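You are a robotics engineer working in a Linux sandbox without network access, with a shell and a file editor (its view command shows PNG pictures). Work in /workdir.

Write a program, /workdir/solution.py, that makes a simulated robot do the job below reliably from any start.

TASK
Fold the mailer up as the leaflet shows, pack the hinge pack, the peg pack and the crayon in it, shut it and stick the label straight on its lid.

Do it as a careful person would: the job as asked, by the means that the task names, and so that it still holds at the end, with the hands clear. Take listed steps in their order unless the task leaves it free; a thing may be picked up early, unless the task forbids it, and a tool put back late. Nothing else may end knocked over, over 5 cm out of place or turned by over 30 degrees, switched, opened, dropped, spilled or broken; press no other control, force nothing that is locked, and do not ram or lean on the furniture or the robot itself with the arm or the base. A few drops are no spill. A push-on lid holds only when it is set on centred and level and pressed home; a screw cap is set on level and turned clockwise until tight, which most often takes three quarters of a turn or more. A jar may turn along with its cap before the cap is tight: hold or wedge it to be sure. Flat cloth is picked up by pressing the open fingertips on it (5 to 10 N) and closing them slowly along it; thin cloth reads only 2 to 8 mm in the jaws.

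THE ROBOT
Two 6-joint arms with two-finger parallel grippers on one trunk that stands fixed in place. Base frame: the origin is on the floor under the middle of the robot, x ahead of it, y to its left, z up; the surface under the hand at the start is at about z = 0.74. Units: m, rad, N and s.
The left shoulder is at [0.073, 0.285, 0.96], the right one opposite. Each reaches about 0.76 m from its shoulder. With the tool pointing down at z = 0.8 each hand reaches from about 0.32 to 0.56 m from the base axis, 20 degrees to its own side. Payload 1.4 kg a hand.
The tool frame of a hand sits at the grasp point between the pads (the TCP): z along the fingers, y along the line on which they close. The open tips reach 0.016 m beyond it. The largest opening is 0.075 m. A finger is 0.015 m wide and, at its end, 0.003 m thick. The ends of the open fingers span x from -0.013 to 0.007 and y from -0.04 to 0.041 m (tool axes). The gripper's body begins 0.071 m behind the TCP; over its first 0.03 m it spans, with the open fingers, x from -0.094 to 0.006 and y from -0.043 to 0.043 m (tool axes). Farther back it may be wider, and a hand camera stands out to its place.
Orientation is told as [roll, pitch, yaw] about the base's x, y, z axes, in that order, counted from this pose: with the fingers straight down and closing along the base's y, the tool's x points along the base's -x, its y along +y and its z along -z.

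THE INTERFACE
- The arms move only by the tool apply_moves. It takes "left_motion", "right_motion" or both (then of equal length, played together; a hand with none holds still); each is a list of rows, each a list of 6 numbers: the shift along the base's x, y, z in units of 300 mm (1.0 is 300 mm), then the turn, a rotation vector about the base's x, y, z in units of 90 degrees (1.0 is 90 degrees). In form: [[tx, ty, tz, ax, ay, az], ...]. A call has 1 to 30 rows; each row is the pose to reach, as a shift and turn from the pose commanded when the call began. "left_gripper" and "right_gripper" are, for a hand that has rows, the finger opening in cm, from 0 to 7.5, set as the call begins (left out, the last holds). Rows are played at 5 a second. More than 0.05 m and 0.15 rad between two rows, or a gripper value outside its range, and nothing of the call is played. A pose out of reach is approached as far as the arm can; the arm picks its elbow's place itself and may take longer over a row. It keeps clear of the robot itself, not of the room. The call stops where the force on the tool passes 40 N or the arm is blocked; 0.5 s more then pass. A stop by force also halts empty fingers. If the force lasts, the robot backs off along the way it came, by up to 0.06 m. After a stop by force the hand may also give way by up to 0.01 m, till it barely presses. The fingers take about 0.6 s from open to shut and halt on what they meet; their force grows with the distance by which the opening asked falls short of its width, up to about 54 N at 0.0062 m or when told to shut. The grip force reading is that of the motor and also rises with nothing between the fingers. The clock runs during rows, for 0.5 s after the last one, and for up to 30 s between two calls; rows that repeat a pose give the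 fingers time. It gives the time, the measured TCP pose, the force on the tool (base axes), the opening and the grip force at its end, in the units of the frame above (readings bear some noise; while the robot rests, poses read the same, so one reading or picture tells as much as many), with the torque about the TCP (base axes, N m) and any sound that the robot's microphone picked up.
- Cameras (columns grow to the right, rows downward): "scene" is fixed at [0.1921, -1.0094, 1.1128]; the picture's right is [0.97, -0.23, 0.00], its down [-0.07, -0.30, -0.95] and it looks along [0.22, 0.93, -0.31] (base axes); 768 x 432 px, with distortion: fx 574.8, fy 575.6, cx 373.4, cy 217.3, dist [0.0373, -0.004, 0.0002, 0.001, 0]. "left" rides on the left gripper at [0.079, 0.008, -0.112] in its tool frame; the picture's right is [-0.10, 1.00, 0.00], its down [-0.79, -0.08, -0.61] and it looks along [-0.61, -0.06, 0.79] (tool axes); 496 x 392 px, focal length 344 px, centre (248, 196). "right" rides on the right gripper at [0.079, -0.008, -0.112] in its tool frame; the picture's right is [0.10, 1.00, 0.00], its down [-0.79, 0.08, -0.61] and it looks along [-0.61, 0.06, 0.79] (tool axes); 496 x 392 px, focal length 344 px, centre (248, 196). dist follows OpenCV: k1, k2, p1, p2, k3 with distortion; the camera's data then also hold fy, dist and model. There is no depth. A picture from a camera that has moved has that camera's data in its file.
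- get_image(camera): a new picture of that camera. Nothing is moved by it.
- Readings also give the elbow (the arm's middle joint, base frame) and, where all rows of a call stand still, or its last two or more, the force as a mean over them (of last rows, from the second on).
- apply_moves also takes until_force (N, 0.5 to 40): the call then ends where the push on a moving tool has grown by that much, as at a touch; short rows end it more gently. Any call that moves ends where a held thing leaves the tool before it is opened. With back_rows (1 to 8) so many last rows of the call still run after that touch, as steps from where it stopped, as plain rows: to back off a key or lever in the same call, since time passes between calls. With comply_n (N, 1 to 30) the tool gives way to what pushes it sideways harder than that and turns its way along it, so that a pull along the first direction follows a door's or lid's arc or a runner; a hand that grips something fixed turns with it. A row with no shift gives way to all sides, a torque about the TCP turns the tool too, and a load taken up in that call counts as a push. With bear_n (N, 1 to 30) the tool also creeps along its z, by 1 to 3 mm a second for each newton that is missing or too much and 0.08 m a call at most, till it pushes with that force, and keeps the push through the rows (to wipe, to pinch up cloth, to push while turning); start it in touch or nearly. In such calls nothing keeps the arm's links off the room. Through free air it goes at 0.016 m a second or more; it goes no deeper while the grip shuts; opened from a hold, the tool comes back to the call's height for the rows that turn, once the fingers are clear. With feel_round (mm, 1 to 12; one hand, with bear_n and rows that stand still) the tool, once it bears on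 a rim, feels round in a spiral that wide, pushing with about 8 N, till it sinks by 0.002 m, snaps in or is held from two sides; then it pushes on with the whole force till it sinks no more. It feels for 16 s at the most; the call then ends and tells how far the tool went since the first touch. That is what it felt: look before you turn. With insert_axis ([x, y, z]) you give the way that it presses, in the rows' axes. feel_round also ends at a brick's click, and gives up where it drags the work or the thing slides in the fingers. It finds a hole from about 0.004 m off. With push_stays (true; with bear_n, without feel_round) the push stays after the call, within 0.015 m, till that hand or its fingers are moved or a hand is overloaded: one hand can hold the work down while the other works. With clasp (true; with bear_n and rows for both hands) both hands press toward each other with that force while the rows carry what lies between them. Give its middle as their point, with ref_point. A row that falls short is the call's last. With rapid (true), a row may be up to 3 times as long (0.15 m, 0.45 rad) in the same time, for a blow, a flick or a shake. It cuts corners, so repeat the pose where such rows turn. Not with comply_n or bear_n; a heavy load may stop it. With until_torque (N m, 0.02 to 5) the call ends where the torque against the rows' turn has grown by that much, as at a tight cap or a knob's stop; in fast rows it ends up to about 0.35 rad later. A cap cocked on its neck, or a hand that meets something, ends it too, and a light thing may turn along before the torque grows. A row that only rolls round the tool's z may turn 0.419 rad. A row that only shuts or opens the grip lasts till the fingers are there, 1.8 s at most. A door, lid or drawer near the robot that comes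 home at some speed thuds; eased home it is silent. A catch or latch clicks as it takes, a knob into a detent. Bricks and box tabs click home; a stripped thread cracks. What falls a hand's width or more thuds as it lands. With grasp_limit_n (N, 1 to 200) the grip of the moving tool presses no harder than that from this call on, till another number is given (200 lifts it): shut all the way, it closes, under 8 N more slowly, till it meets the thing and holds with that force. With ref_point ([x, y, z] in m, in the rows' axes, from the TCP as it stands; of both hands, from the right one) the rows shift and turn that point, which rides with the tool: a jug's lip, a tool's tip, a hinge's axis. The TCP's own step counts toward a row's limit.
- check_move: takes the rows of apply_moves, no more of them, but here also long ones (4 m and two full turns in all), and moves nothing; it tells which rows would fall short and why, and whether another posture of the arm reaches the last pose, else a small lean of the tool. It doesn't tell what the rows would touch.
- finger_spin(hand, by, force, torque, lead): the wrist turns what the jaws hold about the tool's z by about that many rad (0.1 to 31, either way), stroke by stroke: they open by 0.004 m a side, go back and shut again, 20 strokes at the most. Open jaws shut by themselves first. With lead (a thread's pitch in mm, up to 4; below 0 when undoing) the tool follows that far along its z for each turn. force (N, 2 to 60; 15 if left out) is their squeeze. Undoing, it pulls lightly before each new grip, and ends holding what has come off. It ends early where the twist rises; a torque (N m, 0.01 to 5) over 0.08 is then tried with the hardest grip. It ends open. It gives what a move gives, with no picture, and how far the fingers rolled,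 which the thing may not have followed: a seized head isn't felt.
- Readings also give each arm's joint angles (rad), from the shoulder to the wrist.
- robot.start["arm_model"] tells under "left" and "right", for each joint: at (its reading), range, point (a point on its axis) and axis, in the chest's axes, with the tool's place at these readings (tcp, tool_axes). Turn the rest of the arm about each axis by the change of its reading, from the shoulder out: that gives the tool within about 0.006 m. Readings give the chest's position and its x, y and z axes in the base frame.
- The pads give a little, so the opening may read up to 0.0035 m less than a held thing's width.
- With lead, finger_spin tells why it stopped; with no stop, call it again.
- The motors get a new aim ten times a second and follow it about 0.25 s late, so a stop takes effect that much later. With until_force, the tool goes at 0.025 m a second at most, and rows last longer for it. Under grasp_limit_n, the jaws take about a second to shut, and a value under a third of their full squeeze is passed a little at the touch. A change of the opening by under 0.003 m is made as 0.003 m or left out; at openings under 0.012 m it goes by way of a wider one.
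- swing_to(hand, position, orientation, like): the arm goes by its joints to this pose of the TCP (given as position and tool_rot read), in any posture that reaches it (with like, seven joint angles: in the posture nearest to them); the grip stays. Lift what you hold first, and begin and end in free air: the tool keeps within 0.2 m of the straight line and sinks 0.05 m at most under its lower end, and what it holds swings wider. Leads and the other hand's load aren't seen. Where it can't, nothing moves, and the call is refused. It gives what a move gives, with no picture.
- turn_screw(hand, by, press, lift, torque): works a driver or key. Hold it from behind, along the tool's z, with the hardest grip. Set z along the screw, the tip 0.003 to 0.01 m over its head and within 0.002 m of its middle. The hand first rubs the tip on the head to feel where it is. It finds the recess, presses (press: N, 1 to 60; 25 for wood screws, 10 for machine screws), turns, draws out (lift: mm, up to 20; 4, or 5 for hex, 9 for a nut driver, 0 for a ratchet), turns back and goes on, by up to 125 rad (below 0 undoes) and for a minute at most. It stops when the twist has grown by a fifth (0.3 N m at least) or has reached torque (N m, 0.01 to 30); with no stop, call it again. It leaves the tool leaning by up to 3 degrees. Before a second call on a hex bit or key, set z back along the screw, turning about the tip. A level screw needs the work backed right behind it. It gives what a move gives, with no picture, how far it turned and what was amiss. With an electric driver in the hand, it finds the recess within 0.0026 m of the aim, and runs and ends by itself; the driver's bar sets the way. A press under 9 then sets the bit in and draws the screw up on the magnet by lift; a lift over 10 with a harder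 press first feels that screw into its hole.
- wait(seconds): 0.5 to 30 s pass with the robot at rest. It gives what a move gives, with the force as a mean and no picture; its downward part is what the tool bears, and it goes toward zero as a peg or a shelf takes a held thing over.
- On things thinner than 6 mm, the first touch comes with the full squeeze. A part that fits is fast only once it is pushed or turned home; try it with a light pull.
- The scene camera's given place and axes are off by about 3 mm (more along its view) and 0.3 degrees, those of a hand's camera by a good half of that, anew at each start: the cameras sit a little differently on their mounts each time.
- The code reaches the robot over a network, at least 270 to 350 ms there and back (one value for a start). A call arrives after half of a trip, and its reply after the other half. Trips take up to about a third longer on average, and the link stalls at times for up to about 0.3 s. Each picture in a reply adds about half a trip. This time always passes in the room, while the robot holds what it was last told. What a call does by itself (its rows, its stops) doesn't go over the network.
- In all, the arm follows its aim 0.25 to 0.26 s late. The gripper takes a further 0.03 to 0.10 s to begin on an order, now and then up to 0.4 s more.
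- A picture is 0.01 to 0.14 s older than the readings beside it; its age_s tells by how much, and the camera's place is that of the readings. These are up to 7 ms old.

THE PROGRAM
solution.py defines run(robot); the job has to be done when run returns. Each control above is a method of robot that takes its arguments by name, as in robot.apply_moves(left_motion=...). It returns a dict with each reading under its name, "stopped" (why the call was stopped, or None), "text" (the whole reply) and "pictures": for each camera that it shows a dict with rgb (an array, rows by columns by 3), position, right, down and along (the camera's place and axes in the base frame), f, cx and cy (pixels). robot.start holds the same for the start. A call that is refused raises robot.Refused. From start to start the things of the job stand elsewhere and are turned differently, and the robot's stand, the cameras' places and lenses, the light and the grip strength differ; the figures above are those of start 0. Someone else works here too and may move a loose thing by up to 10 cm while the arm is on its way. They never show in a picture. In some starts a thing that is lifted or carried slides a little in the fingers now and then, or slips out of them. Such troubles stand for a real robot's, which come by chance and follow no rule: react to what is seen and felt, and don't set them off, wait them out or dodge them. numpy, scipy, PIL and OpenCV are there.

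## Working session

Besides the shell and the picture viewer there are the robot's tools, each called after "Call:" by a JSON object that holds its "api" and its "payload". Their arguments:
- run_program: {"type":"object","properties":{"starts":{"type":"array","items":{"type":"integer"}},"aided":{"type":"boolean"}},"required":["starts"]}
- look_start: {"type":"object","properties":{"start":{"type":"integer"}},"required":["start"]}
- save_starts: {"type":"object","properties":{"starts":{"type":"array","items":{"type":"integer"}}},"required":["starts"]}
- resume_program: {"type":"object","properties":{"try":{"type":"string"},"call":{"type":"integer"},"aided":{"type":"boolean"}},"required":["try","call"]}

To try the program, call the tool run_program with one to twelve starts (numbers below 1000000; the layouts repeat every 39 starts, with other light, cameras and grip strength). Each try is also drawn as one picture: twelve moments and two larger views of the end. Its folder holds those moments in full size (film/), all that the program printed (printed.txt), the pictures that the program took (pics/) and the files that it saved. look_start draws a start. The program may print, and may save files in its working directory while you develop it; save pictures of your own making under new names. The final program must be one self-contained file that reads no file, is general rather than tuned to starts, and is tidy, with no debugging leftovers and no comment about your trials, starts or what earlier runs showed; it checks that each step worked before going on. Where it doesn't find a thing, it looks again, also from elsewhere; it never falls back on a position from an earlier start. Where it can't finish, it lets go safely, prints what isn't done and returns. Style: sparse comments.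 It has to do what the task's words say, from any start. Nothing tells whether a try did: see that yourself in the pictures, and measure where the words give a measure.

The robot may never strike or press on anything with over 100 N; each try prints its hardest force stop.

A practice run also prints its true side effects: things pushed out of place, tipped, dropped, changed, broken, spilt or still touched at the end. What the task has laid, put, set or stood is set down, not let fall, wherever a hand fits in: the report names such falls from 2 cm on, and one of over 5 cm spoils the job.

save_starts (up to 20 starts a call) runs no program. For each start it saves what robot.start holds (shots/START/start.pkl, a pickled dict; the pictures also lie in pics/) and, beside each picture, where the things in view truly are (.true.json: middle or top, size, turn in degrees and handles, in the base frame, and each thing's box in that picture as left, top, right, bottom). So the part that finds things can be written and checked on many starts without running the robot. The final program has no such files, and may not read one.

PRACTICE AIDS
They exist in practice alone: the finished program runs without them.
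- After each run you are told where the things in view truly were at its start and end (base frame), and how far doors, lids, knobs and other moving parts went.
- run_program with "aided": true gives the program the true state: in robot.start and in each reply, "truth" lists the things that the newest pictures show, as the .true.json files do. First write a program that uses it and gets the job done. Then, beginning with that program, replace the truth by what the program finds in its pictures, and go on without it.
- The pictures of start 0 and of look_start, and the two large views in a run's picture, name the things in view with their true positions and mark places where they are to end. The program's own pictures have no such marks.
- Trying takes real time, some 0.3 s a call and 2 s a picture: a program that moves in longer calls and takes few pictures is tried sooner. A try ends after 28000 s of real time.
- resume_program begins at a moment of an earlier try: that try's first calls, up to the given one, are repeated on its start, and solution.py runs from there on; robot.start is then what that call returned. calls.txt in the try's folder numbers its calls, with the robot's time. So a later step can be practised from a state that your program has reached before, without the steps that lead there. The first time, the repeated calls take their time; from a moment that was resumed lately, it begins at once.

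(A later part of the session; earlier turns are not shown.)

Call:
{"api": "run_program", "payload": {"starts": [65,67,68,69,70,71,72,73,74], "aided": true}}

```text
start 65: the program ran to its end; ended at 1072 s after 417 calls; force stops 0; side effects: none; picture: runs/067_start65/film.png
truly, at the start (base frame, m): mailer middle [0.429, -0.195, 0.741], turned -60.0 degrees; hinge pack middle [0.43, 0.178, 0.75], turned -178.0 degrees; mailer inside top [0.432, -0.193, 0.743], turned -60.0 degrees; peg pack middle [0.539, 0.087, 0.749], turned -32.0 degrees; crayon middle [0.389, -0.586, 0.749], turned 75.0 degrees; label middle [0.548, -0.534, 0.815], turned -60.0 degrees; mailer right front ear middle [0.418, -0.339, 0.741], turned to -0.0 degrees (shut 90.0, open 0.0); mailer front wall middle [0.357, -0.237, 0.741], turned to 0.0 degrees (shut 90.0, open 0.0); mailer right outer wall middle [0.493, -0.306, 0.741], turned to -0.0 degrees (shut 90.0, open 0.0); mailer right wall top middle [0.509, -0.334, 0.741], turned to 0.0 degrees (shut 90.0, open 0.0); mailer right inner wall middle [0.525, -0.361, 0.741], turned to 0.0 degrees (shut 90.0, open 0.0); mailer right back ear middle [0.559, -0.257, 0.741], turned to 0.0 degrees (shut 90.0, open 0.0); mailer left front ear middle [0.298, -0.134, 0.741], turned to -0.0 degrees (shut 90.0, open 0.0); mailer back wall middle [0.501, -0.154, 0.741], turned to -0.0 degrees (shut 90.0, open 0.0); label feeder middle [0.581, -0.515, 0.777], turned -60.0 degrees; mailer left outer wall middle [0.365, -0.085, 0.741], turned to -0.0 degrees (shut 90.0, open 0.0)
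truly, at the end (base frame, m): label middle [0.436, -0.008, 0.799], turned -76.0 degrees; mailer left wall top middle [0.413, 0.086, 0.8], turned to 90.4 degrees (shut 90.0, open 0.0); mailer left outer wall middle [0.412, 0.089, 0.771], turned to 89.5 degrees (shut 90.0, open 0.0); mailer left inner wall middle [0.414, 0.082, 0.771], turned to 88.8 degrees (shut 90.0, open 0.0); mailer right wall top middle [0.467, -0.097, 0.8], turned to 81.0 degrees (shut 90.0, open 0.0); mailer left lid wing middle [0.418, 0.074, 0.777], turned to 103.2 degrees (shut 90.0, open 0.0); mailer right outer wall middle [0.468, -0.1, 0.771], turned to 89.6 degrees (shut 90.0, open 0.0); mailer right inner wall middle [0.466, -0.093, 0.772], turned to 98.2 degrees (shut 90.0, open 0.0); mailer front wall middle [0.388, -0.021, 0.77], turned to 89.4 degrees (shut 90.0, open 0.0); mailer tuck flap middle [0.391, -0.02, 0.769], turned to 88.1 degrees (shut 90.0, open 0.0); label feeder middle [0.581, -0.515, 0.777], turned -60.0 degrees; mailer lid middle [0.441, -0.005, 0.797], turned to 91.5 degrees (shut 90.0, open 0.0); mailer back wall middle [0.492, 0.01, 0.771], turned to 91.1 degrees (shut 90.0, open 0.0)
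truly, parts that move: mailer right front ear turns from 90 (shut) to 0 (open) degrees: -0 at the start, -21.1 to 151.2 on the way, 89.5 at the end; mailer front wall turns from 90 (shut) to 0 (open) degrees: 0 at the start, 0 to 143.9 on the way, 89.4 at the end; mailer right outer wall turns from 90 (shut) to 0 (open) degrees: -0 at the start, -1 to 90.4 on the way, 89.6 at the end; mailer right wall top turns from 90 (shut) to 0 (open) degrees: 0 at the start, -1.2 to 97.1 on the way, 81 at the end; mailer right inner wall turns from 90 (shut) to 0 (open) degrees: 0 at the start, -1.1 to 109.7 on the way, 98.2 at the end; mailer right back ear turns from 90 (shut) to 0 (open) degrees: 0 at the start, 0 to 160.8 on the way, 89.5 at the end; mailer left front ear turns from 90 (shut) to 0 (open) degrees: -0 at the start, -21.1 to 151.7 on the way, 89.5 at the end; mailer back wall turns from 90 (shut) to 0 (open) degrees: -0 at the start, -0 to 91.3 on the way, 91.1 at the end
The label lies 6 mm from the middle of the lid, turned by 2 degrees.

start 67: the program ran to its end; ended at 1007 s after 400 calls; force stops 0; side effects: none; picture: runs/067_start67/film.png
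truly, at the start (base frame, m): mailer middle [0.334, -0.019, 0.741], turned -103.0 degrees; hinge pack middle [0.294, 0.314, 0.75], turned 79.0 degrees; mailer inside top [0.338, -0.02, 0.743], turned -103.0 degrees; peg pack middle [0.408, 0.299, 0.749], turned -9.0 degrees; crayon middle [0.388, -0.303, 0.749], turned -20.0 degrees; label middle [0.501, -0.337, 0.815], turned -118.0 degrees; mailer right wall top middle [0.297, -0.175, 0.741], turned to 0.0 degrees (shut 90.0, open 0.0); mailer right inner wall middle [0.29, -0.206, 0.741], turned to 0.0 degrees (shut 90.0, open 0.0); mailer left front ear middle [0.282, 0.115, 0.741], turned to -0.0 degrees (shut 90.0, open 0.0); mailer left outer wall middle [0.363, 0.105, 0.741], turned to -0.0 degrees (shut 90.0, open 0.0); mailer right outer wall middle [0.305, -0.143, 0.741], turned to -0.0 degrees (shut 90.0, open 0.0); mailer right back ear middle [0.386, -0.153, 0.741], turned to 0.0 degrees (shut 90.0, open 0.0); mailer left wall top middle [0.371, 0.136, 0.741], turned to 0.0 degrees (shut 90.0, open 0.0); mailer left inner wall middle [0.378, 0.167, 0.741], turned to 0.0 degrees (shut 90.0, open 0.0); mailer front wall middle [0.254, 0.0, 0.741], turned to 0.0 degrees (shut 90.0, open 0.0); mailer left back ear middle [0.441, 0.078, 0.741], turned to 0.0 degrees (shut 90.0, open 0.0)
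truly, at the end (base frame, m): label middle [0.372, -0.004, 0.799], turned -94.0 degrees; mailer right wall top middle [0.365, -0.102, 0.8], turned to 83.3 degrees (shut 90.0, open 0.0); mailer left wall top middle [0.38, 0.088, 0.8], turned to 89.1 degrees (shut 90.0, open 0.0); mailer right outer wall middle [0.365, -0.105, 0.771], turned to 89.6 degrees (shut 90.0, open 0.0); mailer right inner wall middle [0.365, -0.098, 0.772], turned to 95.9 degrees (shut 90.0, open 0.0); mailer left outer wall middle [0.38, 0.091, 0.771], turned to 89.5 degrees (shut 90.0, open 0.0); label feeder middle [0.534, -0.355, 0.777], turned -118.0 degrees; mailer left inner wall middle [0.38, 0.084, 0.771], turned to 90.2 degrees (shut 90.0, open 0.0); mailer left lid wing middle [0.38, 0.075, 0.777], turned to 103.2 degrees (shut 90.0, open 0.0); mailer front wall middle [0.318, -0.003, 0.77], turned to 89.4 degrees (shut 90.0, open 0.0); mailer lid middle [0.373, -0.007, 0.797], turned to 91.5 degrees (shut 90.0, open 0.0); mailer tuck flap middle [0.321, -0.003, 0.769], turned to 88.0 degrees (shut 90.0, open 0.0); mailer back wall middle [0.426, -0.011, 0.771], turned to 91.0 degrees (shut 90.0, open 0.0)
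truly, parts that move: mailer right wall top turns from 90 (shut) to 0 (open) degrees: 0 at the start, -0.8 to 97.3 on the way, 83.3 at the end; mailer right inner wall turns from 90 (shut) to 0 (open) degrees: 0 at the start, -0.7 to 112.3 on the way, 95.9 at the end; mailer left front ear turns from 90 (shut) to 0 (open) degrees: -0 at the start, -24.7 to 151.4 on the way, 89.5 at the end; mailer left outer wall turns from 90 (shut) to 0 (open) degrees: -0 at the start, -0.5 to 90.4 on the way, 89.5 at the end; mailer right outer wall turns from 90 (shut) to 0 (open) degrees: -0 at the start, -1.3 to 90.4 on the way, 89.6 at the end; mailer right back ear turns from 90 (shut) to 0 (open) degrees: 0 at the start, 0 to 166.8 on the way, 89.5 at the end; mailer left wall top turns from 90 (shut) to 0 (open) degrees: 0 at the start, -1 to 98.3 on the way, 89.1 at the end; mailer left inner wall turns from 90 (shut) to 0 (open) degrees: 0 at the start, -1 to 112.3 on the way, 90.2 at the end
The label lies 3 mm from the middle of the lid, turned by 1 degrees.

start 68: the program ran to its end; ended at 640 s after 224 calls; force stops 0; side effects: sp box front is still touched; picture: runs/067_start68/film.png
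truly, at the start (base frame, m): mailer middle [0.456, -0.049, 0.741], turned -20.0 degrees; hinge pack middle [0.348, 0.269, 0.75], turned -30.0 degrees; mailer inside top [0.458, -0.045, 0.743], turned -20.0 degrees; peg pack middle [0.275, 0.143, 0.749], turned -36.0 degrees; crayon middle [0.3, -0.317, 0.749], turned -105.0 degrees; label middle [0.387, -0.312, 0.815], turned -113.0 degrees; mailer left back ear middle [0.373, 0.069, 0.741], turned to 0.0 degrees (shut 90.0, open 0.0); mailer left lid wing middle [0.411, 0.143, 0.741], turned to 0.0 degrees (shut 90.0, open 0.0); mailer left inner wall middle [0.276, 0.017, 0.741], turned to 0.0 degrees (shut 90.0, open 0.0); mailer left wall top middle [0.306, 0.006, 0.741], turned to 0.0 degrees (shut 90.0, open 0.0); mailer left outer wall middle [0.336, -0.005, 0.741], turned to -0.0 degrees (shut 90.0, open 0.0); label feeder middle [0.422, -0.327, 0.777], turned -113.0 degrees; mailer front wall middle [0.428, -0.126, 0.741], turned to 0.0 degrees (shut 90.0, open 0.0); mailer left front ear middle [0.317, -0.085, 0.741], turned to -0.0 degrees (shut 90.0, open 0.0); mailer back wall middle [0.485, 0.029, 0.741], turned to -0.0 degrees (shut 90.0, open 0.0); mailer lid middle [0.513, 0.106, 0.741], turned to -0.0 degrees (shut 90.0, open 0.0)
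truly, at the end (base frame, m): mailer middle [0.434, -0.087, 0.885], turned -150.0 degrees; hinge pack middle [0.496, 0.398, 0.75], turned 12.0 degrees; mailer inside top [0.436, -0.09, 0.883], turned -150.0 degrees; peg pack middle [0.424, 0.475, 0.749], turned -43.0 degrees; crayon middle [0.452, -0.488, 0.749], turned 153.0 degrees; label middle [0.387, -0.312, 0.815], turned -113.0 degrees; mailer front wall middle [0.399, -0.083, 0.952], turned to 50.9 degrees (shut 90.0, open 0.0); mailer right front ear middle [0.304, -0.136, 0.906], turned to -0.6 degrees (shut 90.0, open 0.0); mailer right outer wall middle [0.331, -0.146, 0.837], turned to 1.0 degrees (shut 90.0, open 0.0); mailer right wall top middle [0.306, -0.161, 0.825], turned to 1.3 degrees (shut 90.0, open 0.0); mailer right back ear middle [0.4, -0.18, 0.817], turned to 87.1 degrees (shut 90.0, open 0.0); mailer left front ear middle [0.494, -0.028, 0.997], turned to -0.6 degrees (shut 90.0, open 0.0); mailer right inner wall middle [0.281, -0.177, 0.813], turned to 1.4 degrees (shut 90.0, open 0.0); mailer back wall middle [0.48, -0.125, 0.833], turned to 34.2 degrees (shut 90.0, open 0.0); mailer left outer wall middle [0.536, -0.029, 0.934], turned to 0.4 degrees (shut 90.0, open 0.0); mailer left back ear middle [0.555, -0.092, 0.891], turned to 85.0 degrees (shut 90.0, open 0.0)
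truly, parts that move: mailer left back ear turns from 90 (shut) to 0 (open) degrees: 0 at the start, 0 to 160.9 on the way, 85 at the end; mailer left lid wing turns from 90 (shut) to 0 (open) degrees: 0 at the start, 0 to 0.1 on the way, 0.1 at the end; mailer left inner wall turns from 90 (shut) to 0 (open) degrees: 0 at the start, 0 to 0.1 on the way, 0 at the end; mailer left wall top turns from 90 (shut) to 0 (open) degrees: 0 at the start, -0.1 to 0 on the way, -0 at the end; mailer left outer wall turns from 90 (shut) to 0 (open) degrees: -0 at the start, -0 to 0.4 on the way, 0.4 at the end; mailer front wall turns from 90 (shut) to 0 (open) degrees: 0 at the start, 0 to 141.2 on the way, 50.9 at the end; mailer left front ear turns from 90 (shut) to 0 (open) degrees: -0 at the start, -13.3 to -0 on the way, -0.6 at the end; mailer back wall turns from 90 (shut) to 0 (open) degrees: -0 at the start, -0 to 67.1 on the way, 34.2 at the end
TROUBLE the mailer was lost from sight

start 69: the program ran to its end; ended at 1043 s after 408 calls; force stops 0; side effects: none; picture: runs/067_start69/film.png
truly, at the start (base frame, m): mailer middle [0.426, -0.105, 0.741], turned -79.0 degrees; hinge pack middle [0.42, 0.186, 0.75], turned 12.0 degrees; mailer inside top [0.43, -0.104, 0.743], turned -79.0 degrees; peg pack middle [0.346, 0.354, 0.749], turned 131.0 degrees; crayon middle [0.362, -0.357, 0.749], turned -134.0 degrees; label middle [0.491, -0.447, 0.815], turned -70.0 degrees; mailer left front ear middle [0.323, -0.005, 0.741], turned to -0.0 degrees (shut 90.0, open 0.0); mailer right front ear middle [0.369, -0.237, 0.741], turned to -0.0 degrees (shut 90.0, open 0.0); mailer left inner wall middle [0.388, 0.083, 0.741], turned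 to 0.0 degrees (shut 90.0, open 0.0); mailer left wall top middle [0.395, 0.052, 0.741], turned to 0.0 degrees (shut 90.0, open 0.0); mailer left outer wall middle [0.401, 0.02, 0.741], turned to -0.0 degrees (shut 90.0, open 0.0); mailer front wall middle [0.345, -0.121, 0.741], turned to 0.0 degrees (shut 90.0, open 0.0); mailer right outer wall middle [0.451, -0.23, 0.741], turned to -0.0 degrees (shut 90.0, open 0.0); mailer right wall top middle [0.457, -0.262, 0.741], turned to 0.0 degrees (shut 90.0, open 0.0); mailer right inner wall middle [0.464, -0.293, 0.741], turned to 0.0 degrees (shut 90.0, open 0.0); mailer left back ear middle [0.483, 0.028, 0.741], turned to 0.0 degrees (shut 90.0, open 0.0)
truly, at the end (base frame, m): label middle [0.435, 0.008, 0.799], turned -82.0 degrees; label feeder middle [0.526, -0.433, 0.777], turned -70.0 degrees; mailer left wall top middle [0.42, 0.105, 0.8], turned to 84.9 degrees (shut 90.0, open 0.0); mailer left outer wall middle [0.42, 0.109, 0.771], turned to 89.5 degrees (shut 90.0, open 0.0); mailer right wall top middle [0.446, -0.083, 0.8], turned to 82.7 degrees (shut 90.0, open 0.0); mailer left inner wall middle [0.421, 0.102, 0.772], turned to 94.3 degrees (shut 90.0, open 0.0); mailer left lid wing middle [0.423, 0.093, 0.777], turned to 103.2 degrees (shut 90.0, open 0.0); mailer right outer wall middle [0.446, -0.087, 0.771], turned to 89.6 degrees (shut 90.0, open 0.0); mailer right inner wall middle [0.445, -0.08, 0.772], turned to 96.6 degrees (shut 90.0, open 0.0); mailer right lid wing middle [0.445, -0.07, 0.776], turned to 103.2 degrees (shut 90.0, open 0.0); mailer front wall middle [0.379, 0.004, 0.77], turned to 89.4 degrees (shut 90.0, open 0.0); mailer tuck flap middle [0.382, 0.004, 0.769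], turned to 88.1 degrees (shut 90.0, open 0.0); mailer lid middle [0.434, 0.011, 0.797], turned to 91.5 degrees (shut 90.0, open 0.0); mailer back wall middle [0.486, 0.018, 0.771], turned to 91.0 degrees (shut 90.0, open 0.0)
truly, parts that move: mailer left front ear turns from 90 (shut) to 0 (open) degrees: -0 at the start, -21.1 to 151.4 on the way, 89.5 at the end; mailer right front ear turns from 90 (shut) to 0 (open) degrees: -0 at the start, -21.1 to 151.4 on the way, 89.5 at the end; mailer left inner wall turns from 90 (shut) to 0 (open) degrees: 0 at the start, -1.5 to 108.7 on the way, 94.3 at the end; mailer left wall top turns from 90 (shut) to 0 (open) degrees: 0 at the start, -1.5 to 97.9 on the way, 84.9 at the end; mailer left outer wall turns from 90 (shut) to 0 (open) degrees: -0 at the start, -0.5 to 90.4 on the way, 89.5 at the end; mailer front wall turns from 90 (shut) to 0 (open) degrees: 0 at the start, 0 to 143.9 on the way, 89.4 at the end; mailer right outer wall turns from 90 (shut) to 0 (open) degrees: -0 at the start, -0.9 to 90.4 on the way, 89.6 at the end; mailer right wall top turns from 90 (shut) to 0 (open) degrees: 0 at the start, -0.5 to 96.2 on the way, 82.7 at the end
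The label lies 4 mm from the middle of the lid, turned by 0 degrees.

start 70: the program ran to its end; ended at 937 s after 417 calls; force stops 0; side effects: none; picture: runs/067_start70/film.png
truly, at the start (base frame, m): mailer middle [0.362, 0.093, 0.741], turned -90.0 degrees; hinge pack middle [0.317, 0.399, 0.75], turned 27.0 degrees; mailer inside top [0.366, 0.093, 0.743], turned -90.0 degrees; peg pack middle [0.412, 0.36, 0.749], turned 44.0 degrees; crayon middle [0.213, -0.189, 0.749], turned 113.0 degrees; label middle [0.297, -0.285, 0.815], turned -111.0 degrees; mailer left inner wall middle [0.364, 0.284, 0.741], turned to 0.0 degrees (shut 90.0, open 0.0); mailer left wall top middle [0.364, 0.253, 0.741], turned to 0.0 degrees (shut 90.0, open 0.0); mailer right front ear middle [0.28, -0.025, 0.741], turned to -0.0 degrees (shut 90.0, open 0.0); mailer left outer wall middle [0.363, 0.22, 0.741], turned to -0.0 degrees (shut 90.0, open 0.0); mailer left front ear middle [0.282, 0.212, 0.741], turned to -0.0 degrees (shut 90.0, open 0.0); mailer right outer wall middle [0.361, -0.035, 0.741], turned to -0.0 degrees (shut 90.0, open 0.0); mailer right wall top middle [0.361, -0.067, 0.741], turned to 0.0 degrees (shut 90.0, open 0.0); mailer right inner wall middle [0.361, -0.099, 0.741], turned to 0.0 degrees (shut 90.0, open 0.0); mailer left back ear middle [0.445, 0.211, 0.741], turned to 0.0 degrees (shut 90.0, open 0.0); mailer front wall middle [0.28, 0.093, 0.741], turned to 0.0 degrees (shut 90.0, open 0.0)
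truly, at the end (base frame, m): mailer middle [0.395, 0.008, 0.741], turned -89.0 degrees; hinge pack middle [0.398, 0.049, 0.753], turned 1.0 degrees; mailer inside top [0.399, 0.008, 0.743], turned -89.0 degrees; peg pack middle [0.399, -0.004, 0.752], turned 0.0 degrees; crayon middle [0.213, -0.189, 0.749], turned 113.0 degrees; label middle [0.297, -0.285, 0.815], turned -111.0 degrees; label feeder middle [0.332, -0.298, 0.777], turned -111.0 degrees; mailer left wall top middle [0.393, 0.103, 0.799], turned to 91.0 degrees (shut 90.0, open 0.0); mailer left lid wing middle [0.449, 0.117, 0.853], turned to 0.1 degrees (shut 90.0, open 0.0); mailer right wall top middle [0.397, -0.088, 0.8], turned to 86.8 degrees (shut 90.0, open 0.0); mailer left outer wall middle [0.393, 0.106, 0.771], turned to 89.5 degrees (shut 90.0, open 0.0); mailer right lid wing middle [0.454, -0.099, 0.853], turned to 0.1 degrees (shut 90.0, open 0.0); mailer left inner wall middle [0.393, 0.099, 0.771], turned to 88.3 degrees (shut 90.0, open 0.0); mailer right outer wall middle [0.397, -0.091, 0.771], turned to 89.5 degrees (shut 90.0, open 0.0); mailer right inner wall middle [0.397, -0.084, 0.771], turned to 92.5 degrees (shut 90.0, open 0.0); mailer front wall middle [0.341, 0.006, 0.77], turned to 89.3 degrees (shut 90.0, open 0.0)
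truly, parts that move: mailer left inner wall turns from 90 (shut) to 0 (open) degrees: 0 at the start, 0 to 110.2 on the way, 88.3 at the end; mailer left wall top turns from 90 (shut) to 0 (open) degrees: 0 at the start, -0.1 to 98 on the way, 91 at the end; mailer right front ear turns from 90 (shut) to 0 (open) degrees: -0 at the start, -23 to 151.1 on the way, 89.5 at the end; mailer left outer wall turns from 90 (shut) to 0 (open) degrees: -0 at the start, -0 to 90.4 on the way, 89.5 at the end; mailer left front ear turns from 90 (shut) to 0 (open) degrees: -0 at the start, -23 to 151.3 on the way, 89.5 at the end; mailer right outer wall turns from 90 (shut) to 0 (open) degrees: -0 at the start, -0.7 to 90.5 on the way, 89.5 at the end; mailer right wall top turns from 90 (shut) to 0 (open) degrees: 0 at the start, -1 to 95.7 on the way, 86.8 at the end; mailer right inner wall turns from 90 (shut) to 0 (open) degrees: 0 at the start, -0.9 to 109.6 on the way, 92.5 at the end
TROUBLE the crayon could not be put aside

start 71: the program ran to its end; ended at 1003 s after 394 calls; force stops 0; side effects: none; picture: runs/067_start71/film.png
truly, at the start (base frame, m): mailer middle [0.382, -0.127, 0.741], turned -78.0 degrees; hinge pack middle [0.512, 0.252, 0.75], turned -70.0 degrees; mailer inside top [0.386, -0.126, 0.743], turned -78.0 degrees; peg pack middle [0.368, 0.249, 0.749], turned 171.0 degrees; crayon middle [0.311, -0.362, 0.749], turned 75.0 degrees; label middle [0.411, -0.436, 0.815], turned -66.0 degrees; mailer left inner wall middle [0.342, 0.06, 0.741], turned to 0.0 degrees (shut 90.0, open 0.0); mailer left wall top middle [0.349, 0.029, 0.741], turned to 0.0 degrees (shut 90.0, open 0.0); mailer left front ear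 middle [0.277, -0.028, 0.741], turned to -0.0 degrees (shut 90.0, open 0.0); mailer left outer wall middle [0.355, -0.002, 0.741], turned to -0.0 degrees (shut 90.0, open 0.0); mailer right front ear middle [0.327, -0.26, 0.741], turned to -0.0 degrees (shut 90.0, open 0.0); mailer right outer wall middle [0.409, -0.252, 0.741], turned to -0.0 degrees (shut 90.0, open 0.0); mailer left back ear middle [0.437, 0.006, 0.741], turned to 0.0 degrees (shut 90.0, open 0.0); mailer right wall top middle [0.416, -0.283, 0.741], turned to 0.0 degrees (shut 90.0, open 0.0); mailer right inner wall middle [0.422, -0.314, 0.741], turned to 0.0 degrees (shut 90.0, open 0.0); mailer front wall middle [0.301, -0.144, 0.741], turned to 0.0 degrees (shut 90.0, open 0.0)
truly, at the end (base frame, m): label middle [0.432, -0.015, 0.799], turned -79.0 degrees; label feeder middle [0.445, -0.42, 0.777], turned -66.0 degrees; mailer left wall top middle [0.416, 0.078, 0.8], turned to 85.0 degrees (shut 90.0, open 0.0); mailer right wall top middle [0.449, -0.11, 0.8], turned to 87.5 degrees (shut 90.0, open 0.0); mailer left outer wall middle [0.415, 0.081, 0.771], turned to 89.5 degrees (shut 90.0, open 0.0); mailer right outer wall middle [0.449, -0.113, 0.771], turned to 89.5 degrees (shut 90.0, open 0.0); mailer left inner wall middle [0.416, 0.074, 0.772], turned to 94.2 degrees (shut 90.0, open 0.0); mailer right inner wall middle [0.448, -0.106, 0.771], turned to 91.8 degrees (shut 90.0, open 0.0); mailer right lid wing middle [0.447, -0.097, 0.776], turned to 102.8 degrees (shut 90.0, open 0.0); mailer left lid wing middle [0.419, 0.065, 0.777], turned to 103.2 degrees (shut 90.0, open 0.0); mailer front wall middle [0.379, -0.026, 0.77], turned to 89.4 degrees (shut 90.0, open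 0.0); mailer tuck flap middle [0.382, -0.025, 0.769], turned to 88.0 degrees (shut 90.0, open 0.0); mailer lid middle [0.433, -0.016, 0.797], turned to 91.5 degrees (shut 90.0, open 0.0); mailer back wall middle [0.485, -0.007, 0.771], turned to 91.0 degrees (shut 90.0, open 0.0)
truly, parts that move: mailer left inner wall turns from 90 (shut) to 0 (open) degrees: 0 at the start, -1 to 107.7 on the way, 94.2 at the end; mailer left wall top turns from 90 (shut) to 0 (open) degrees: 0 at the start, -1 to 97.9 on the way, 85 at the end; mailer left front ear turns from 90 (shut) to 0 (open) degrees: -0 at the start, -20.5 to 151.1 on the way, 89.5 at the end; mailer left outer wall turns from 90 (shut) to 0 (open) degrees: -0 at the start, -0.6 to 90.4 on the way, 89.5 at the end; mailer right front ear turns from 90 (shut) to 0 (open) degrees: -0 at the start, -20.5 to 151.9 on the way, 89.5 at the end; mailer right outer wall turns from 90 (shut) to 0 (open) degrees: -0 at the start, -0.7 to 90.5 on the way, 89.5 at the end; mailer left back ear turns from 90 (shut) to 0 (open) degrees: 0 at the start, 0 to 161.6 on the way, 89.5 at the end; mailer right wall top turns from 90 (shut) to 0 (open) degrees: 0 at the start, -1 to 96.3 on the way, 87.5 at the end
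The label lies 1 mm from the middle of the lid, turned by 0 degrees.

start 72: the program ran to its end; ended at 1125 s after 449 calls; force stops 0; side effects: none; picture: runs/067_start72/film.png
truly, at the start (base frame, m): mailer middle [0.28, -0.041, 0.741], turned -72.0 degrees; hinge pack middle [0.271, 0.301, 0.75], turned 39.0 degrees; mailer inside top [0.284, -0.04, 0.743], turned -72.0 degrees; peg pack middle [0.332, 0.168, 0.749], turned 165.0 degrees; crayon middle [0.233, -0.366, 0.749], turned -50.0 degrees; label middle [0.401, -0.271, 0.815], turned -112.0 degrees; label feeder middle [0.437, -0.285, 0.777], turned -112.0 degrees; mailer left outer wall middle [0.242, 0.08, 0.741], turned to -0.0 degrees (shut 90.0, open 0.0); mailer right inner wall middle [0.339, -0.224, 0.741], turned to 0.0 degrees (shut 90.0, open 0.0); mailer left wall top middle [0.232, 0.111, 0.741], turned to 0.0 degrees (shut 90.0, open 0.0); mailer right wall top middle [0.329, -0.194, 0.741], turned to 0.0 degrees (shut 90.0, open 0.0); mailer left back ear middle [0.322, 0.097, 0.741], turned to 0.0 degrees (shut 90.0, open 0.0); mailer right outer wall middle [0.319, -0.163, 0.741], turned to -0.0 degrees (shut 90.0, open 0.0); mailer left front ear middle [0.167, 0.047, 0.741], turned to -0.0 degrees (shut 90.0, open 0.0); mailer left inner wall middle [0.222, 0.141, 0.741], turned to 0.0 degrees (shut 90.0, open 0.0); mailer back wall middle [0.36, -0.016, 0.741], turned to -0.0 degrees (shut 90.0, open 0.0)
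truly, at the end (base frame, m): label middle [0.398, 0.003, 0.799], turned -85.0 degrees; label feeder middle [0.437, -0.285, 0.777], turned -112.0 degrees; mailer left wall top middle [0.391, 0.096, 0.799], turned to 92.4 degrees (shut 90.0, open 0.0); mailer left outer wall middle [0.391, 0.099, 0.771], turned to 89.5 degrees (shut 90.0, open 0.0); mailer left inner wall middle [0.391, 0.092, 0.771], turned to 86.9 degrees (shut 90.0, open 0.0); mailer left lid wing middle [0.393, 0.083, 0.777], turned to 103.3 degrees (shut 90.0, open 0.0); mailer right wall top middle [0.41, -0.093, 0.8], turned to 83.6 degrees (shut 90.0, open 0.0); mailer right outer wall middle [0.41, -0.097, 0.771], turned to 89.6 degrees (shut 90.0, open 0.0); mailer right inner wall middle [0.409, -0.09, 0.772], turned to 95.7 degrees (shut 90.0, open 0.0); mailer right lid wing middle [0.409, -0.08, 0.777], turned to 103.2 degrees (shut 90.0, open 0.0); mailer lid middle [0.401, 0.001, 0.797], turned to 91.5 degrees (shut 90.0, open 0.0); mailer front wall middle [0.346, -0.004, 0.77], turned to 89.3 degrees (shut 90.0, open 0.0); mailer tuck flap middle [0.349, -0.004, 0.769], turned to 88.1 degrees (shut 90.0, open 0.0); mailer back wall middle [0.453, 0.007, 0.771], turned to 91.1 degrees (shut 90.0, open 0.0)
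truly, parts that move: mailer left outer wall turns from 90 (shut) to 0 (open) degrees: -0 at the start, -0.5 to 90.4 on the way, 89.5 at the end; mailer right inner wall turns from 90 (shut) to 0 (open) degrees: 0 at the start, -2.3 to 110.5 on the way, 95.7 at the end; mailer left wall top turns from 90 (shut) to 0 (open) degrees: 0 at the start, -0.1 to 98.2 on the way, 92.4 at the end; mailer right wall top turns from 90 (shut) to 0 (open) degrees: 0 at the start, -2.3 to 94.1 on the way, 83.6 at the end; mailer left back ear turns from 90 (shut) to 0 (open) degrees: 0 at the start, 0 to 158.9 on the way, 89.5 at the end; mailer right outer wall turns from 90 (shut) to 0 (open) degrees: -0 at the start, -1 to 90.4 on the way, 89.6 at the end; mailer left front ear turns from 90 (shut) to 0 (open) degrees: -0 at the start, -19.6 to 151 on the way, 89.5 at the end; mailer left inner wall turns from 90 (shut) to 0 (open) degrees: 0 at the start, -0.1 to 108.4 on the way, 86.9 at the end
The label lies 3 mm from the middle of the lid, turned by 0 degrees.

start 73: the program ran to its end; ended at 1171 s after 447 calls; force stops 0; side effects: none; picture: runs/067_start73/film.png
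truly, at the start (base frame, m): mailer middle [0.481, 0.019, 0.741], turned -180.0 degrees; hinge pack middle [0.442, 0.351, 0.75], turned -106.0 degrees; mailer inside top [0.481, 0.015, 0.743], turned -180.0 degrees; peg pack middle [0.55, 0.339, 0.749], turned -3.0 degrees; crayon middle [0.441, -0.304, 0.749], turned -35.0 degrees; label middle [0.557, -0.329, 0.815], turned -84.0 degrees; mailer right back ear middle [0.363, -0.064, 0.741], turned to 0.0 degrees (shut 90.0, open 0.0); mailer right inner wall middle [0.289, 0.017, 0.741], turned to 0.0 degrees (shut 90.0, open 0.0); mailer right wall top middle [0.321, 0.018, 0.741], turned to 0.0 degrees (shut 90.0, open 0.0); mailer right lid wing middle [0.374, -0.147, 0.741], turned to 0.0 degrees (shut 90.0, open 0.0); mailer right front ear middle [0.362, 0.1, 0.741], turned to -0.0 degrees (shut 90.0, open 0.0); mailer right outer wall middle [0.353, 0.018, 0.741], turned to -0.0 degrees (shut 90.0, open 0.0); mailer back wall middle [0.481, -0.064, 0.741], turned to -0.0 degrees (shut 90.0, open 0.0); mailer lid middle [0.482, -0.146, 0.741], turned to -0.0 degrees (shut 90.0, open 0.0); mailer front wall middle [0.48, 0.101, 0.741], turned to 0.0 degrees (shut 90.0, open 0.0); mailer tuck flap middle [0.482, -0.223, 0.741], turned to -0.0 degrees (shut 90.0, open 0.0)
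truly, at the end (base frame, m): label middle [0.424, 0.004, 0.799], turned -83.0 degrees; mailer left wall top middle [0.413, 0.099, 0.8], turned to 87.2 degrees (shut 90.0, open 0.0); mailer left outer wall middle [0.413, 0.102, 0.771], turned to 89.5 degrees (shut 90.0, open 0.0); mailer left inner wall middle [0.413, 0.095, 0.771], turned to 92.1 degrees (shut 90.0, open 0.0); mailer right wall top middle [0.436, -0.09, 0.8], turned to 82.4 degrees (shut 90.0, open 0.0); mailer left lid wing middle [0.415, 0.086, 0.777], turned to 103.3 degrees (shut 90.0, open 0.0); mailer right outer wall middle [0.436, -0.093, 0.771], turned to 89.6 degrees (shut 90.0, open 0.0); mailer right inner wall middle [0.435, -0.086, 0.772], turned to 96.8 degrees (shut 90.0, open 0.0); label feeder middle [0.595, -0.325, 0.777], turned -84.0 degrees; mailer lid middle [0.425, 0.005, 0.797], turned to 91.5 degrees (shut 90.0, open 0.0); mailer front wall middle [0.371, -0.002, 0.77], turned to 89.4 degrees (shut 90.0, open 0.0); mailer tuck flap middle [0.373, -0.002, 0.769], turned to 88.0 degrees (shut 90.0, open 0.0); mailer back wall middle [0.477, 0.011, 0.771], turned to 91.0 degrees (shut 90.0, open 0.0)
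truly, parts that move: mailer right back ear turns from 90 (shut) to 0 (open) degrees: 0 at the start, 0 to 164.4 on the way, 89.5 at the end; mailer right inner wall turns from 90 (shut) to 0 (open) degrees: 0 at the start, -1 to 112.5 on the way, 96.8 at the end; mailer right wall top turns from 90 (shut) to 0 (open) degrees: 0 at the start, -1 to 96 on the way, 82.4 at the end; mailer right lid wing turns from 90 (shut) to 0 (open) degrees: 0 at the start, 0 to 172 on the way, 102.9 at the end; mailer right front ear turns from 90 (shut) to 0 (open) degrees: -0 at the start, -17.3 to 152.2 on the way, 89.5 at the end; mailer right outer wall turns from 90 (shut) to 0 (open) degrees: -0 at the start, -0.8 to 90.5 on the way, 89.6 at the end; mailer back wall turns from 90 (shut) to 0 (open) degrees: -0 at the start, -0 to 91.3 on the way, 91 at the end; mailer lid turns from 90 (shut) to 0 (open) degrees: -0 at the start, -1.6 to 91.5 on the way, 91.5 at the end
The label lies 2 mm from the middle of the lid, turned by 0 degrees.

start 74: the program ran to its end; ended at 738 s after 288 calls; force stops 0; side effects: none; picture: runs/067_start74/film.png
truly, at the start (base frame, m): mailer middle [0.42, 0.058, 0.741], turned -78.0 degrees; hinge pack middle [0.644, 0.244, 0.75], turned 109.0 degrees; mailer inside top [0.424, 0.059, 0.743], turned -78.0 degrees; peg pack middle [0.467, 0.325, 0.749], turned -14.0 degrees; crayon middle [0.402, -0.195, 0.749], turned 172.0 degrees; label middle [0.473, -0.316, 0.815], turned -95.0 degrees; mailer left front ear middle [0.316, 0.157, 0.741], turned to -0.0 degrees (shut 90.0, open 0.0); mailer left wall top middle [0.388, 0.214, 0.741], turned to 0.0 degrees (shut 90.0, open 0.0); mailer left outer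 wall middle [0.394, 0.183, 0.741], turned to -0.0 degrees (shut 90.0, open 0.0); mailer left inner wall middle [0.381, 0.245, 0.741], turned to 0.0 degrees (shut 90.0, open 0.0); mailer left back ear middle [0.476, 0.191, 0.741], turned to 0.0 degrees (shut 90.0, open 0.0); mailer front wall middle [0.339, 0.041, 0.741], turned to 0.0 degrees (shut 90.0, open 0.0); mailer back wall middle [0.502, 0.075, 0.741], turned to -0.0 degrees (shut 90.0, open 0.0); mailer left lid wing middle [0.56, 0.198, 0.741], turned to 0.0 degrees (shut 90.0, open 0.0); mailer lid middle [0.581, 0.091, 0.741], turned to -0.0 degrees (shut 90.0, open 0.0); mailer right front ear middle [0.365, -0.075, 0.741], turned to -0.0 degrees (shut 90.0, open 0.0)
truly, at the end (base frame, m): mailer middle [0.386, 0.019, 0.741], turned -88.0 degrees; hinge pack middle [0.644, 0.244, 0.75], turned 109.0 degrees; mailer inside top [0.39, 0.019, 0.743], turned -88.0 degrees; peg pack middle [0.467, 0.325, 0.749], turned -14.0 degrees; crayon middle [0.434, -0.45, 0.749], turned 158.0 degrees; label middle [0.473, -0.316, 0.815], turned -95.0 degrees; mailer left lid wing middle [0.438, 0.129, 0.853], turned to 0.2 degrees (shut 90.0, open 0.0); mailer left wall top middle [0.383, 0.114, 0.799], turned to 92.7 degrees (shut 90.0, open 0.0); mailer right lid wing middle [0.446, -0.087, 0.853], turned to 0.1 degrees (shut 90.0, open 0.0); label feeder middle [0.511, -0.319, 0.777], turned -95.0 degrees; mailer right wall top middle [0.389, -0.076, 0.8], turned to 86.3 degrees (shut 90.0, open 0.0); mailer left outer wall middle [0.383, 0.118, 0.771], turned to 89.5 degrees (shut 90.0, open 0.0); mailer right outer wall middle [0.389, -0.079, 0.771], turned to 89.5 degrees (shut 90.0, open 0.0); mailer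 right inner wall middle [0.389, -0.072, 0.771], turned to 93.0 degrees (shut 90.0, open 0.0); mailer tuck flap middle [0.444, 0.021, 0.93], turned to -1.3 degrees (shut 90.0, open 0.0); mailer lid middle [0.442, 0.021, 0.852], turned to -0.5 degrees (shut 90.0, open 0.0)
truly, parts that move: mailer left front ear turns from 90 (shut) to 0 (open) degrees: -0 at the start, -22.7 to 151.7 on the way, 89.5 at the end; mailer left wall top turns from 90 (shut) to 0 (open) degrees: 0 at the start, -1.1 to 98 on the way, 92.7 at the end; mailer left outer wall turns from 90 (shut) to 0 (open) degrees: -0 at the start, -0.4 to 90.4 on the way, 89.5 at the end; mailer left inner wall turns from 90 (shut) to 0 (open) degrees: 0 at the start, -1.1 to 108.7 on the way, 86.6 at the end; mailer left back ear turns from 90 (shut) to 0 (open) degrees: 0 at the start, 0 to 162.6 on the way, 89.5 at the end; mailer front wall turns from 90 (shut) to 0 (open) degrees: 0 at the start, 0 to 144.5 on the way, 89.1 at the end; mailer back wall turns from 90 (shut) to 0 (open) degrees: -0 at the start, -0 to 89.2 on the way, 89.2 at the end; mailer left lid wing turns from 90 (shut) to 0 (open) degrees: 0 at the start, 0 to 0.2 on the way, 0.2 at the end
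TROUBLE the hinge pack could not be put aside
```

```bash
cd /workdir && ./sm 067 420; ALL=1 ./lg 067_start68 1 200 | sed -n '/== A/,$p' | grep -v img | tail -50
```

```text
## 067_start65: strokes 3 stops 5 reach 0
[survey 26];[A 76];beL 82/82 ;beR 88/86 ;[B 130];F 86/86 ;feL -9/-9 ;feL 84/85 ;feR -10/-9 ;feR 84/84 ;[front 189];B 88/88 ;B 86/87 ;[raised 216]; clicks 2; clicks 2;[box 292]; CHECK hinge(-44,8,13) y-90 t0 peg p(8,9,12) y89 t0 crayo(55,6,12) y-90 t0 label(528,165,75) y31 t0;[packed 337];L 92/92 ;[shut 375]; LOOK err [23. 2.6 10.6] moved [13.3 0.8 -2.2] score 1.51 !!!;[done 417]; CHECK hinge(-43,-0,13) y-89 t0 peg p(

## 067_start67: strokes 2 stops 2 reach 0
[survey 26];[A 77];beL 88/87 ;beR 88/89 ;[B 130];F 86/87 ;feL -11/-11 ;feL 84/84 ;feR -11/-11 ;feR 85/84 ;[front 184];B 87/88 ;[raised 207]; clicks 2; clicks 2;[box 276]; CHECK hinge(-45,7,13) y-89 t0 peg p(10,7,12) y-90 t0 crayo(52,5,12) y-88 t0 label(334,125,75) y-26 t0;[packed 321];L 74/76 ;L 91/92 ;[shut 363];[done 400]; CHECK hinge(-44,5,13) y-90 t0 peg p(11,2,12) y-90 t0 crayo(54,-1,12) y-88 t0 label(-3,-2,59) 

## 067_start68: strokes 5 stops 0 reach 1
[survey 26];[A 111];beL 85/85 ;beR 88/88 ;B 31/32 ;[B 189];TROUBLE the mailer was lost from sight;

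## 067_start69: strokes 2 stops 4 reach 0
[survey 26];[A 77];beL 84/85 ;beR 90/88 ;[B 122];F 86/86 ;feL -8/-9 ;feL 84/84 ;feR -10/-9 ;feR 84/84 ;[front 174];B 88/88 ;B 86/87 ;[raised 201]; clicks 2; clicks 2;[box 274]; CHECK hinge(-44,8,13) y89 t0 peg p(10,10,12) y-90 t0 crayo(52,9,12) y-89 t0 label(457,82,75) y19 t0;[packed 321];L 88/90 ;L 91/92 ;[shut 371];[done 408]; CHECK hinge(-45,2,13) y-90 t0 peg p(10,4,12) y-89 t0 crayo(52,2,12) y-89 t0 label(2,3,59)

## 067_start70: strokes 3 stops 2 reach 0
[survey 26];[A 77];beL 87/88 ;beR 87/88 ;B 32/32 ;[B 149];F 86/86 ;feL -12/-10 ; LOOK err [-0.9 3.9 -0. ] moved [-2.4 2.2 0.4] score 1.10 !!!;feL 88/84 ;feR -9/-10 ; LOOK err [0.1 3.7 0.7] moved [ 0. -1.1 -0.3] score 1.10 !!!;feR 82/83 ;[front 203];B 83/84 ;B 86/87 ;[raised 218]; clicks 2; clicks 2;[box 287];TROUBLE the crayon could not be put aside;

## 067_start71: strokes 3 stops 1 reach 0
[survey 26];[A 76];beL 86/86 ;beR 90/89 ;[B 130];F 86/86 ;feL -9/-8 ;feL 84/84 ;feR -10/-8 ;feR 84/84 ;[front 184];B 86/87 ;[raised 207]; clicks 2; clicks 2;[box 272]; CHECK hinge(-42,8,13) y89 t0 peg p(12,8,12) y-90 t0 crayo(52,10,12) y-89 t0 label(427,11,75) y25 t0;[packed 317];L 92/92 ;[shut 352]; LOOK err [22.2 -0.6 11. ] moved [12.5 -1.3 -2.2] score 1.61 !!!;[done 394]; CHECK hinge(-43,4,13) y-90 t0 peg p(11,4,1

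## 067_start72: strokes 3 stops 4 reach 0
[survey 26];[A 68];beL 82/84 ;beR 90/90 ;B 37/37 ;[B 174]; LOOK err [-1.8 3.6 0.2] moved [-2.2 1.3 0.3] score 1.29 !!!;F 86/85 ;feL -8/-8 ;feL 83/84 ;feR -8/-8 ;feR 84/84 ;[front 227];B 83/83 ;B 86/86 ;[raised 242]; clicks 2; clicks 2; LOOK err [-2.7 3.7 -0.7] moved [ 4. 2.4 -0.7] score 1.31 !!!;[box 314]; CHECK hinge(-43,9,13) y89 t0 peg p(10,8,12) y89 t0 crayo(55,8,12) y-90 t0 label(266,19,75) y-22 t0;[packed 368];

## 067_start73: strokes 6 stops 7 reach 1
[survey 26];[A 108];beL 85/85 ;beR 88/88 ;[B 170];F 85/85 ;feL -6/-5 ;feL 84/84 ;feR -7/-5 ;feR 84/85 ;[front 223];B 87/87 ;[raised 246]; clicks 2; clicks 2;[box 317]; CHECK hinge(-41,10,13) y-90 t0 peg p(11,10,12) y-90 t0 crayo(53,9,12) y-89 t0 label(336,154,75) y6 t0;[packed 362];L 91/92 ;[shut 400];[done 447]; CHECK hinge(-42,4,13) y-90 t0 peg p(12,5,12) y89 t0 crayo(54,3,12) y-90 t0 label(1,-1,59) y0 t3;

## 067_start74: strokes 2 stops 3 reach 0
[survey 26];[A 68];beL 87/87 ;beR 89/88 ;[B 113];F 86/86 ;feL -10/-10 ;feL 85/84 ;feR -10/-10 ;feR 84/84 ;[front 173];B 87/88 ;[raised 196]; clicks 2; clicks 2;[box 268];TROUBLE the hinge pack could not be put aside;

   choice -0.3 10
   choice -0.3 10
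181 over t507 L(-182,-35,112) d(0,-1,2) F(-1,2,-0) g0 R(198,-37,109) d(1,-1,-1) F(-0,1,0) g0  M381,75,-89 B?=32
182 press t509 L(-183,-35,3) d(4,20,14) F(-3,0,12) g0 R(200,-38,5) d(-14,21,21) F(2,-2,12) g0  M381,75,-89 B?=32
183 drag t511 L(-191,-25,3) d(14,-13,7) F(1,-3,5) g0 R(193,-28,5) d(2,-14,10) F(3,-4,10) g0  M389,80,-89 B?=32
184 drag t513 L(-192,-23,3) d(13,-13,7) F(1,-3,7) g0 R(192,-26,5) d(2,-16,10) F(3,-4,12) g0  M390,80,-89 B?=32
185 off t514 L(-190,-24,61) d(1,-1,-2) F(-1,1,-1) g0 R(193,-27,61) d(1,-1,-4) F(-0,0,-1) g0  M390,80,-90 B?=32
186 look t518 L(-196,-72,166) d(-1,-2,-4) F(0,0,-0) g0 R(195,-70,172) d(0,0,2) F(-0,-0,0) g0  M390,80,-90 B?=32
   LOOK err [-0.7  1.4 -0. ] moved [-4.2 -3.1 -0.2] score 1.09 
== B at call 189, real 1032s
   way (-1, array([ 45. , -54.1,   0. ]), array([-0., -1., -0.]), 0.1)
190 over t525 L(-47,-87,82) d(-2,-4,-1) F(-0,0,0) g75  M390,80,-90 B=29
191 land t527 L(-45,-82,5) d(0,1,3) F(0,0,2) g75  M390,80,-90 B=29
192 level t530 L(-49,-88,-1) d(24,46,33) F(0,-2,26) g75  M390,80,-90 B=29
   level -1.0 37.25926766899793
193 level t531 L(-49,-88,-1) d(25,48,34) F(3,4,28) g75  M390,80,-90 B=29
   level -2.5185191192141376 -26.1978840876398
194 level t532 L(-49,-88,-1) d(24,47,33) F(2,-4,27) g75  M390,80,-90 B=29
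   level -1.2685191192141376 39.25347103506819
195 level t533 L(-49,-88,-1) d(24,47,34) F(2,-3,29) g75  M390,80,-90 B=29
   level -1.8935191192141376 30.812778294852915
196 level t535 L(-48,-88,-0) d(26,49,35) F(3,3,29) g75  M390,80,-90 B=29
   level -2.5185191192141376 -5.8990608465954475
197 level t536 L(-49,-88,-1) d(25,48,34) F(3,1,28) g75  M390,80,-90 B=29
   level -2.2060191192141376 -3.1774694812074746
198 level t537 L(-49,-88,-1) d(24,47,34) F(1,1,28) g75  M390,80,-90 B=29
   level -1.8935191192141376 -0.014839480125237281
199 level t538 L(-49,-88,-1) d(24,47,34) F(3,-1,28) g75  M390,80,-90 B=29
   level -1.5810191192141376 13.970390501684392
200 squeeze t544 L(-49,-86,-1) d(24,49,34) F(3,-1,28) g64  M388,81,-89 B=29
201 creep t548 L(-50,-87,-1) d(24,48,33) F(2,-3,28) g64  M388,81,-89 F=3 B=29
202 roll t552 L(-46,-75,17) d(-1,-11,61) F(2,0,25) g60  M388,81,-89 F=36 B=29
203 off t554 L(-45,-94,46) d(-0,-1,-2) F(1,2,-0) g75  M388,81,-89 F=14 B=29
204 look t559 L(-196,-72,167) d(-1,-2,-3) F(-0,-0,0) g0 R(195,-71,168) d(-0,-1,-2) F(-0,1,0) g0  M388,81,-89 F?=14 B?=29
   LOOK err [-0.3  1.6 -0.8] moved [-1.6  1.3  0.3] score 1.19 
   choice -0.2 10
208 over t564 L(-33,8,82) d(1,-2,2) F(-1,1,1) g0  M388,81,-89 F=14 B=29
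209 hold t567 L(-39,21,-4) d(36,58,54) F(-1,-0,26) g0  M388,81,-89 F=14 B=29
   choice 0.5 10
210 over t570 R(54,-95,61) d(-1,3,3) F(0,0,2) g50  M388,81,-89 F=14 B=29
211 land t572 R(54,-95,13) d(-1,2,6) F(4,-2,9) g50  M388,81,-89 F=14 B=29
212 fold t579 L(-38,19,-3) d(39,74,55) F(-2,2,29) g0 R(55,5,40) d(-15,-11,23) F(1,-5,8) g51  M388,81,-89 F=140 feL=-10 B=29 feR=-10
213  t580 L(-38,18,-3) d(39,74,55) F(-2,3,28) g0 R(55,5,39) d(-15,-11,23) F(1,-5,9) g51  M388,81,-89 F=140 feL=-11 B=29 feR=-11
   reached [-0.1 34.9 34.1] 135.64782440556786
214  t596  M388,81,-89 F=141 feL=-13 B=29 feR=-13
215 off t598 L(-37,23,-1) d(35,51,57) F(-2,-0,29) g0 R(53,-40,83) d(-2,2,2) F(2,-1,0) g50  M388,81,-89 F=84 B=29
216 off t600 L(-35,24,79) d(2,1,-1) F(1,0,-2) g0  M390,80,-89t13 F=84 B=29
217 look t604 L(-195,-68,170) d(-0,2,-0) F(0,2,0) g0 R(175,-51,173) d(-20,19,3) F(-3,1,1) g2  M424,-62,-146t48 F=61 B=33 oR=2
221 look t638 L(-215,-51,215) d(0,-1,0) F(-1,-0,-1) g0 R(205,-40,217) d(-10,10,2) F(0,1,-0) g2  M434,-86,-150t60 F=51 B=34
TROUBLE the mailer was lost from sight
```

```bash
cd /workdir && ALL=1 ./lg 067_start74 1 130 | sed -n '/== box/,$p' | grep -v img | tail -30;  ALL=1 ./lg 067_start70 1 130 | grep -n -B1 -A4 'grasp crayon' | grep -v img | head -90
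```

```text
== box at call 268, real 1430s
   grasp hinge pack -57 -1 [659.5 233.2 108. ] 29
   grasp hinge pack -57 -1 [659.5 233.2 108. ] 0
269 glance t706 L(-314,-120,230) d(-0,4,-0) F(-1,-1,0) g0 R(325,-131,227) d(-2,-0,-3) F(-1,0,-0) g0  M386,19,-88 F?=89 B?=89
   SIGHT hinge pack [ 5.3 -6.6 -2. ] [75. 45. 20.]
   grasp hinge pack -57 -1 [659.9 232.1 107. ] 0
273 glance t714 L(-314,-120,230) d(-0,4,0) F(0,0,-0) g0 R(325,-131,227) d(-2,-0,-3) F(0,0,0) g0  M386,19,-88 F?=89 B?=89
   SIGHT hinge pack [ 5.3 -6.6 -2. ] [75. 45. 20.]
   grasp hinge pack -57 -1 [659.9 232.1 107. ] 0
277 glance t721 L(-314,-120,230) d(-0,4,0) F(0,0,0) g0 R(325,-131,227) d(-2,-0,-3) F(0,-0,0) g0  M386,19,-88 F?=89 B?=89
   SIGHT hinge pack [ 5.3 -6.6 -2. ] [75. 45. 20.]
   grasp hinge pack -57 -1 [659.9 232.1 107. ] 0
281 glance t728 L(-314,-120,230) d(-0,5,0) F(0,-1,0) g0 R(325,-131,227) d(-2,-0,-3) F(1,0,0) g0  M386,19,-88 F?=89 B?=89
   SIGHT hinge pack [ 5.3 -6.8 -2. ] [75. 45. 20.]
   grasp hinge pack -57 -1 [660.  231.9 107. ] 0
285 glance t736 L(-314,-120,230) d(-1,5,0) F(-0,1,-0) g0 R(325,-131,227) d(-2,-0,-3) F(-0,0,0) g0  M386,19,-88 F?=89 B?=89
   SIGHT hinge pack [ 5.4 -6.9 -2. ] [75. 45. 20.]
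TROUBLE the hinge pack could not be put aside
430-   SIGHT peg pack [ 0.6  5.7 -1. ] [55. 35. 18.]
431:   grasp crayon -14 1 [ 215.1 -196.   294. ] 29
432:   grasp crayon -9 1 [ 210.2 -185.   114. ] 0
433-318 glance t806 L(-316,-117,228) d(1,0,-2) F(-0,-0,-0) g0 R(321,-131,228) d(-2,1,-2) F(0,0,0) g0  M395,8,-89 F?=89 B?=89
--
453:   grasp crayon -10 1 [ 208.7 -185.8  113. ] 0
454-338 glance t833 L(-315,-116,229) d(1,0,-1) F(-0,-1,-0) g0 R(322,-132,230) d(-1,-0,-0) F(-1,-0,-0) g0  M395,8,-89 F?=89 B?=89
--
474:   grasp crayon -10 1 [ 208.9 -186.3  113. ] 0
475-358 glance t860 L(-315,-116,230) d(2,1,-0) F(0,-0,-0) g0 R(322,-133,229) d(-1,-1,-1) F(-1,-0,-1) g0  M395,8,-89 F?=89 B?=89
--
495:   grasp crayon -10 1 [ 208.7 -186.2  113. ] 0
496-378 glance t888 L(-316,-117,229) d(1,0,-1) F(-1,-0,-0) g0 R(322,-132,229) d(-1,-0,-1) F(1,-0,-0) g0  M395,8,-89 F?=89 B?=89
--
516:   grasp crayon -10 1 [ 208.5 -185.9  113. ] 0
517-398 glance t915 L(-315,-116,229) d(1,0,-1) F(1,-1,-0) g0 R(323,-132,229) d(-0,-0,-1) F(0,-0,0) g0  M395,8,-89 F?=89 B?=89
```

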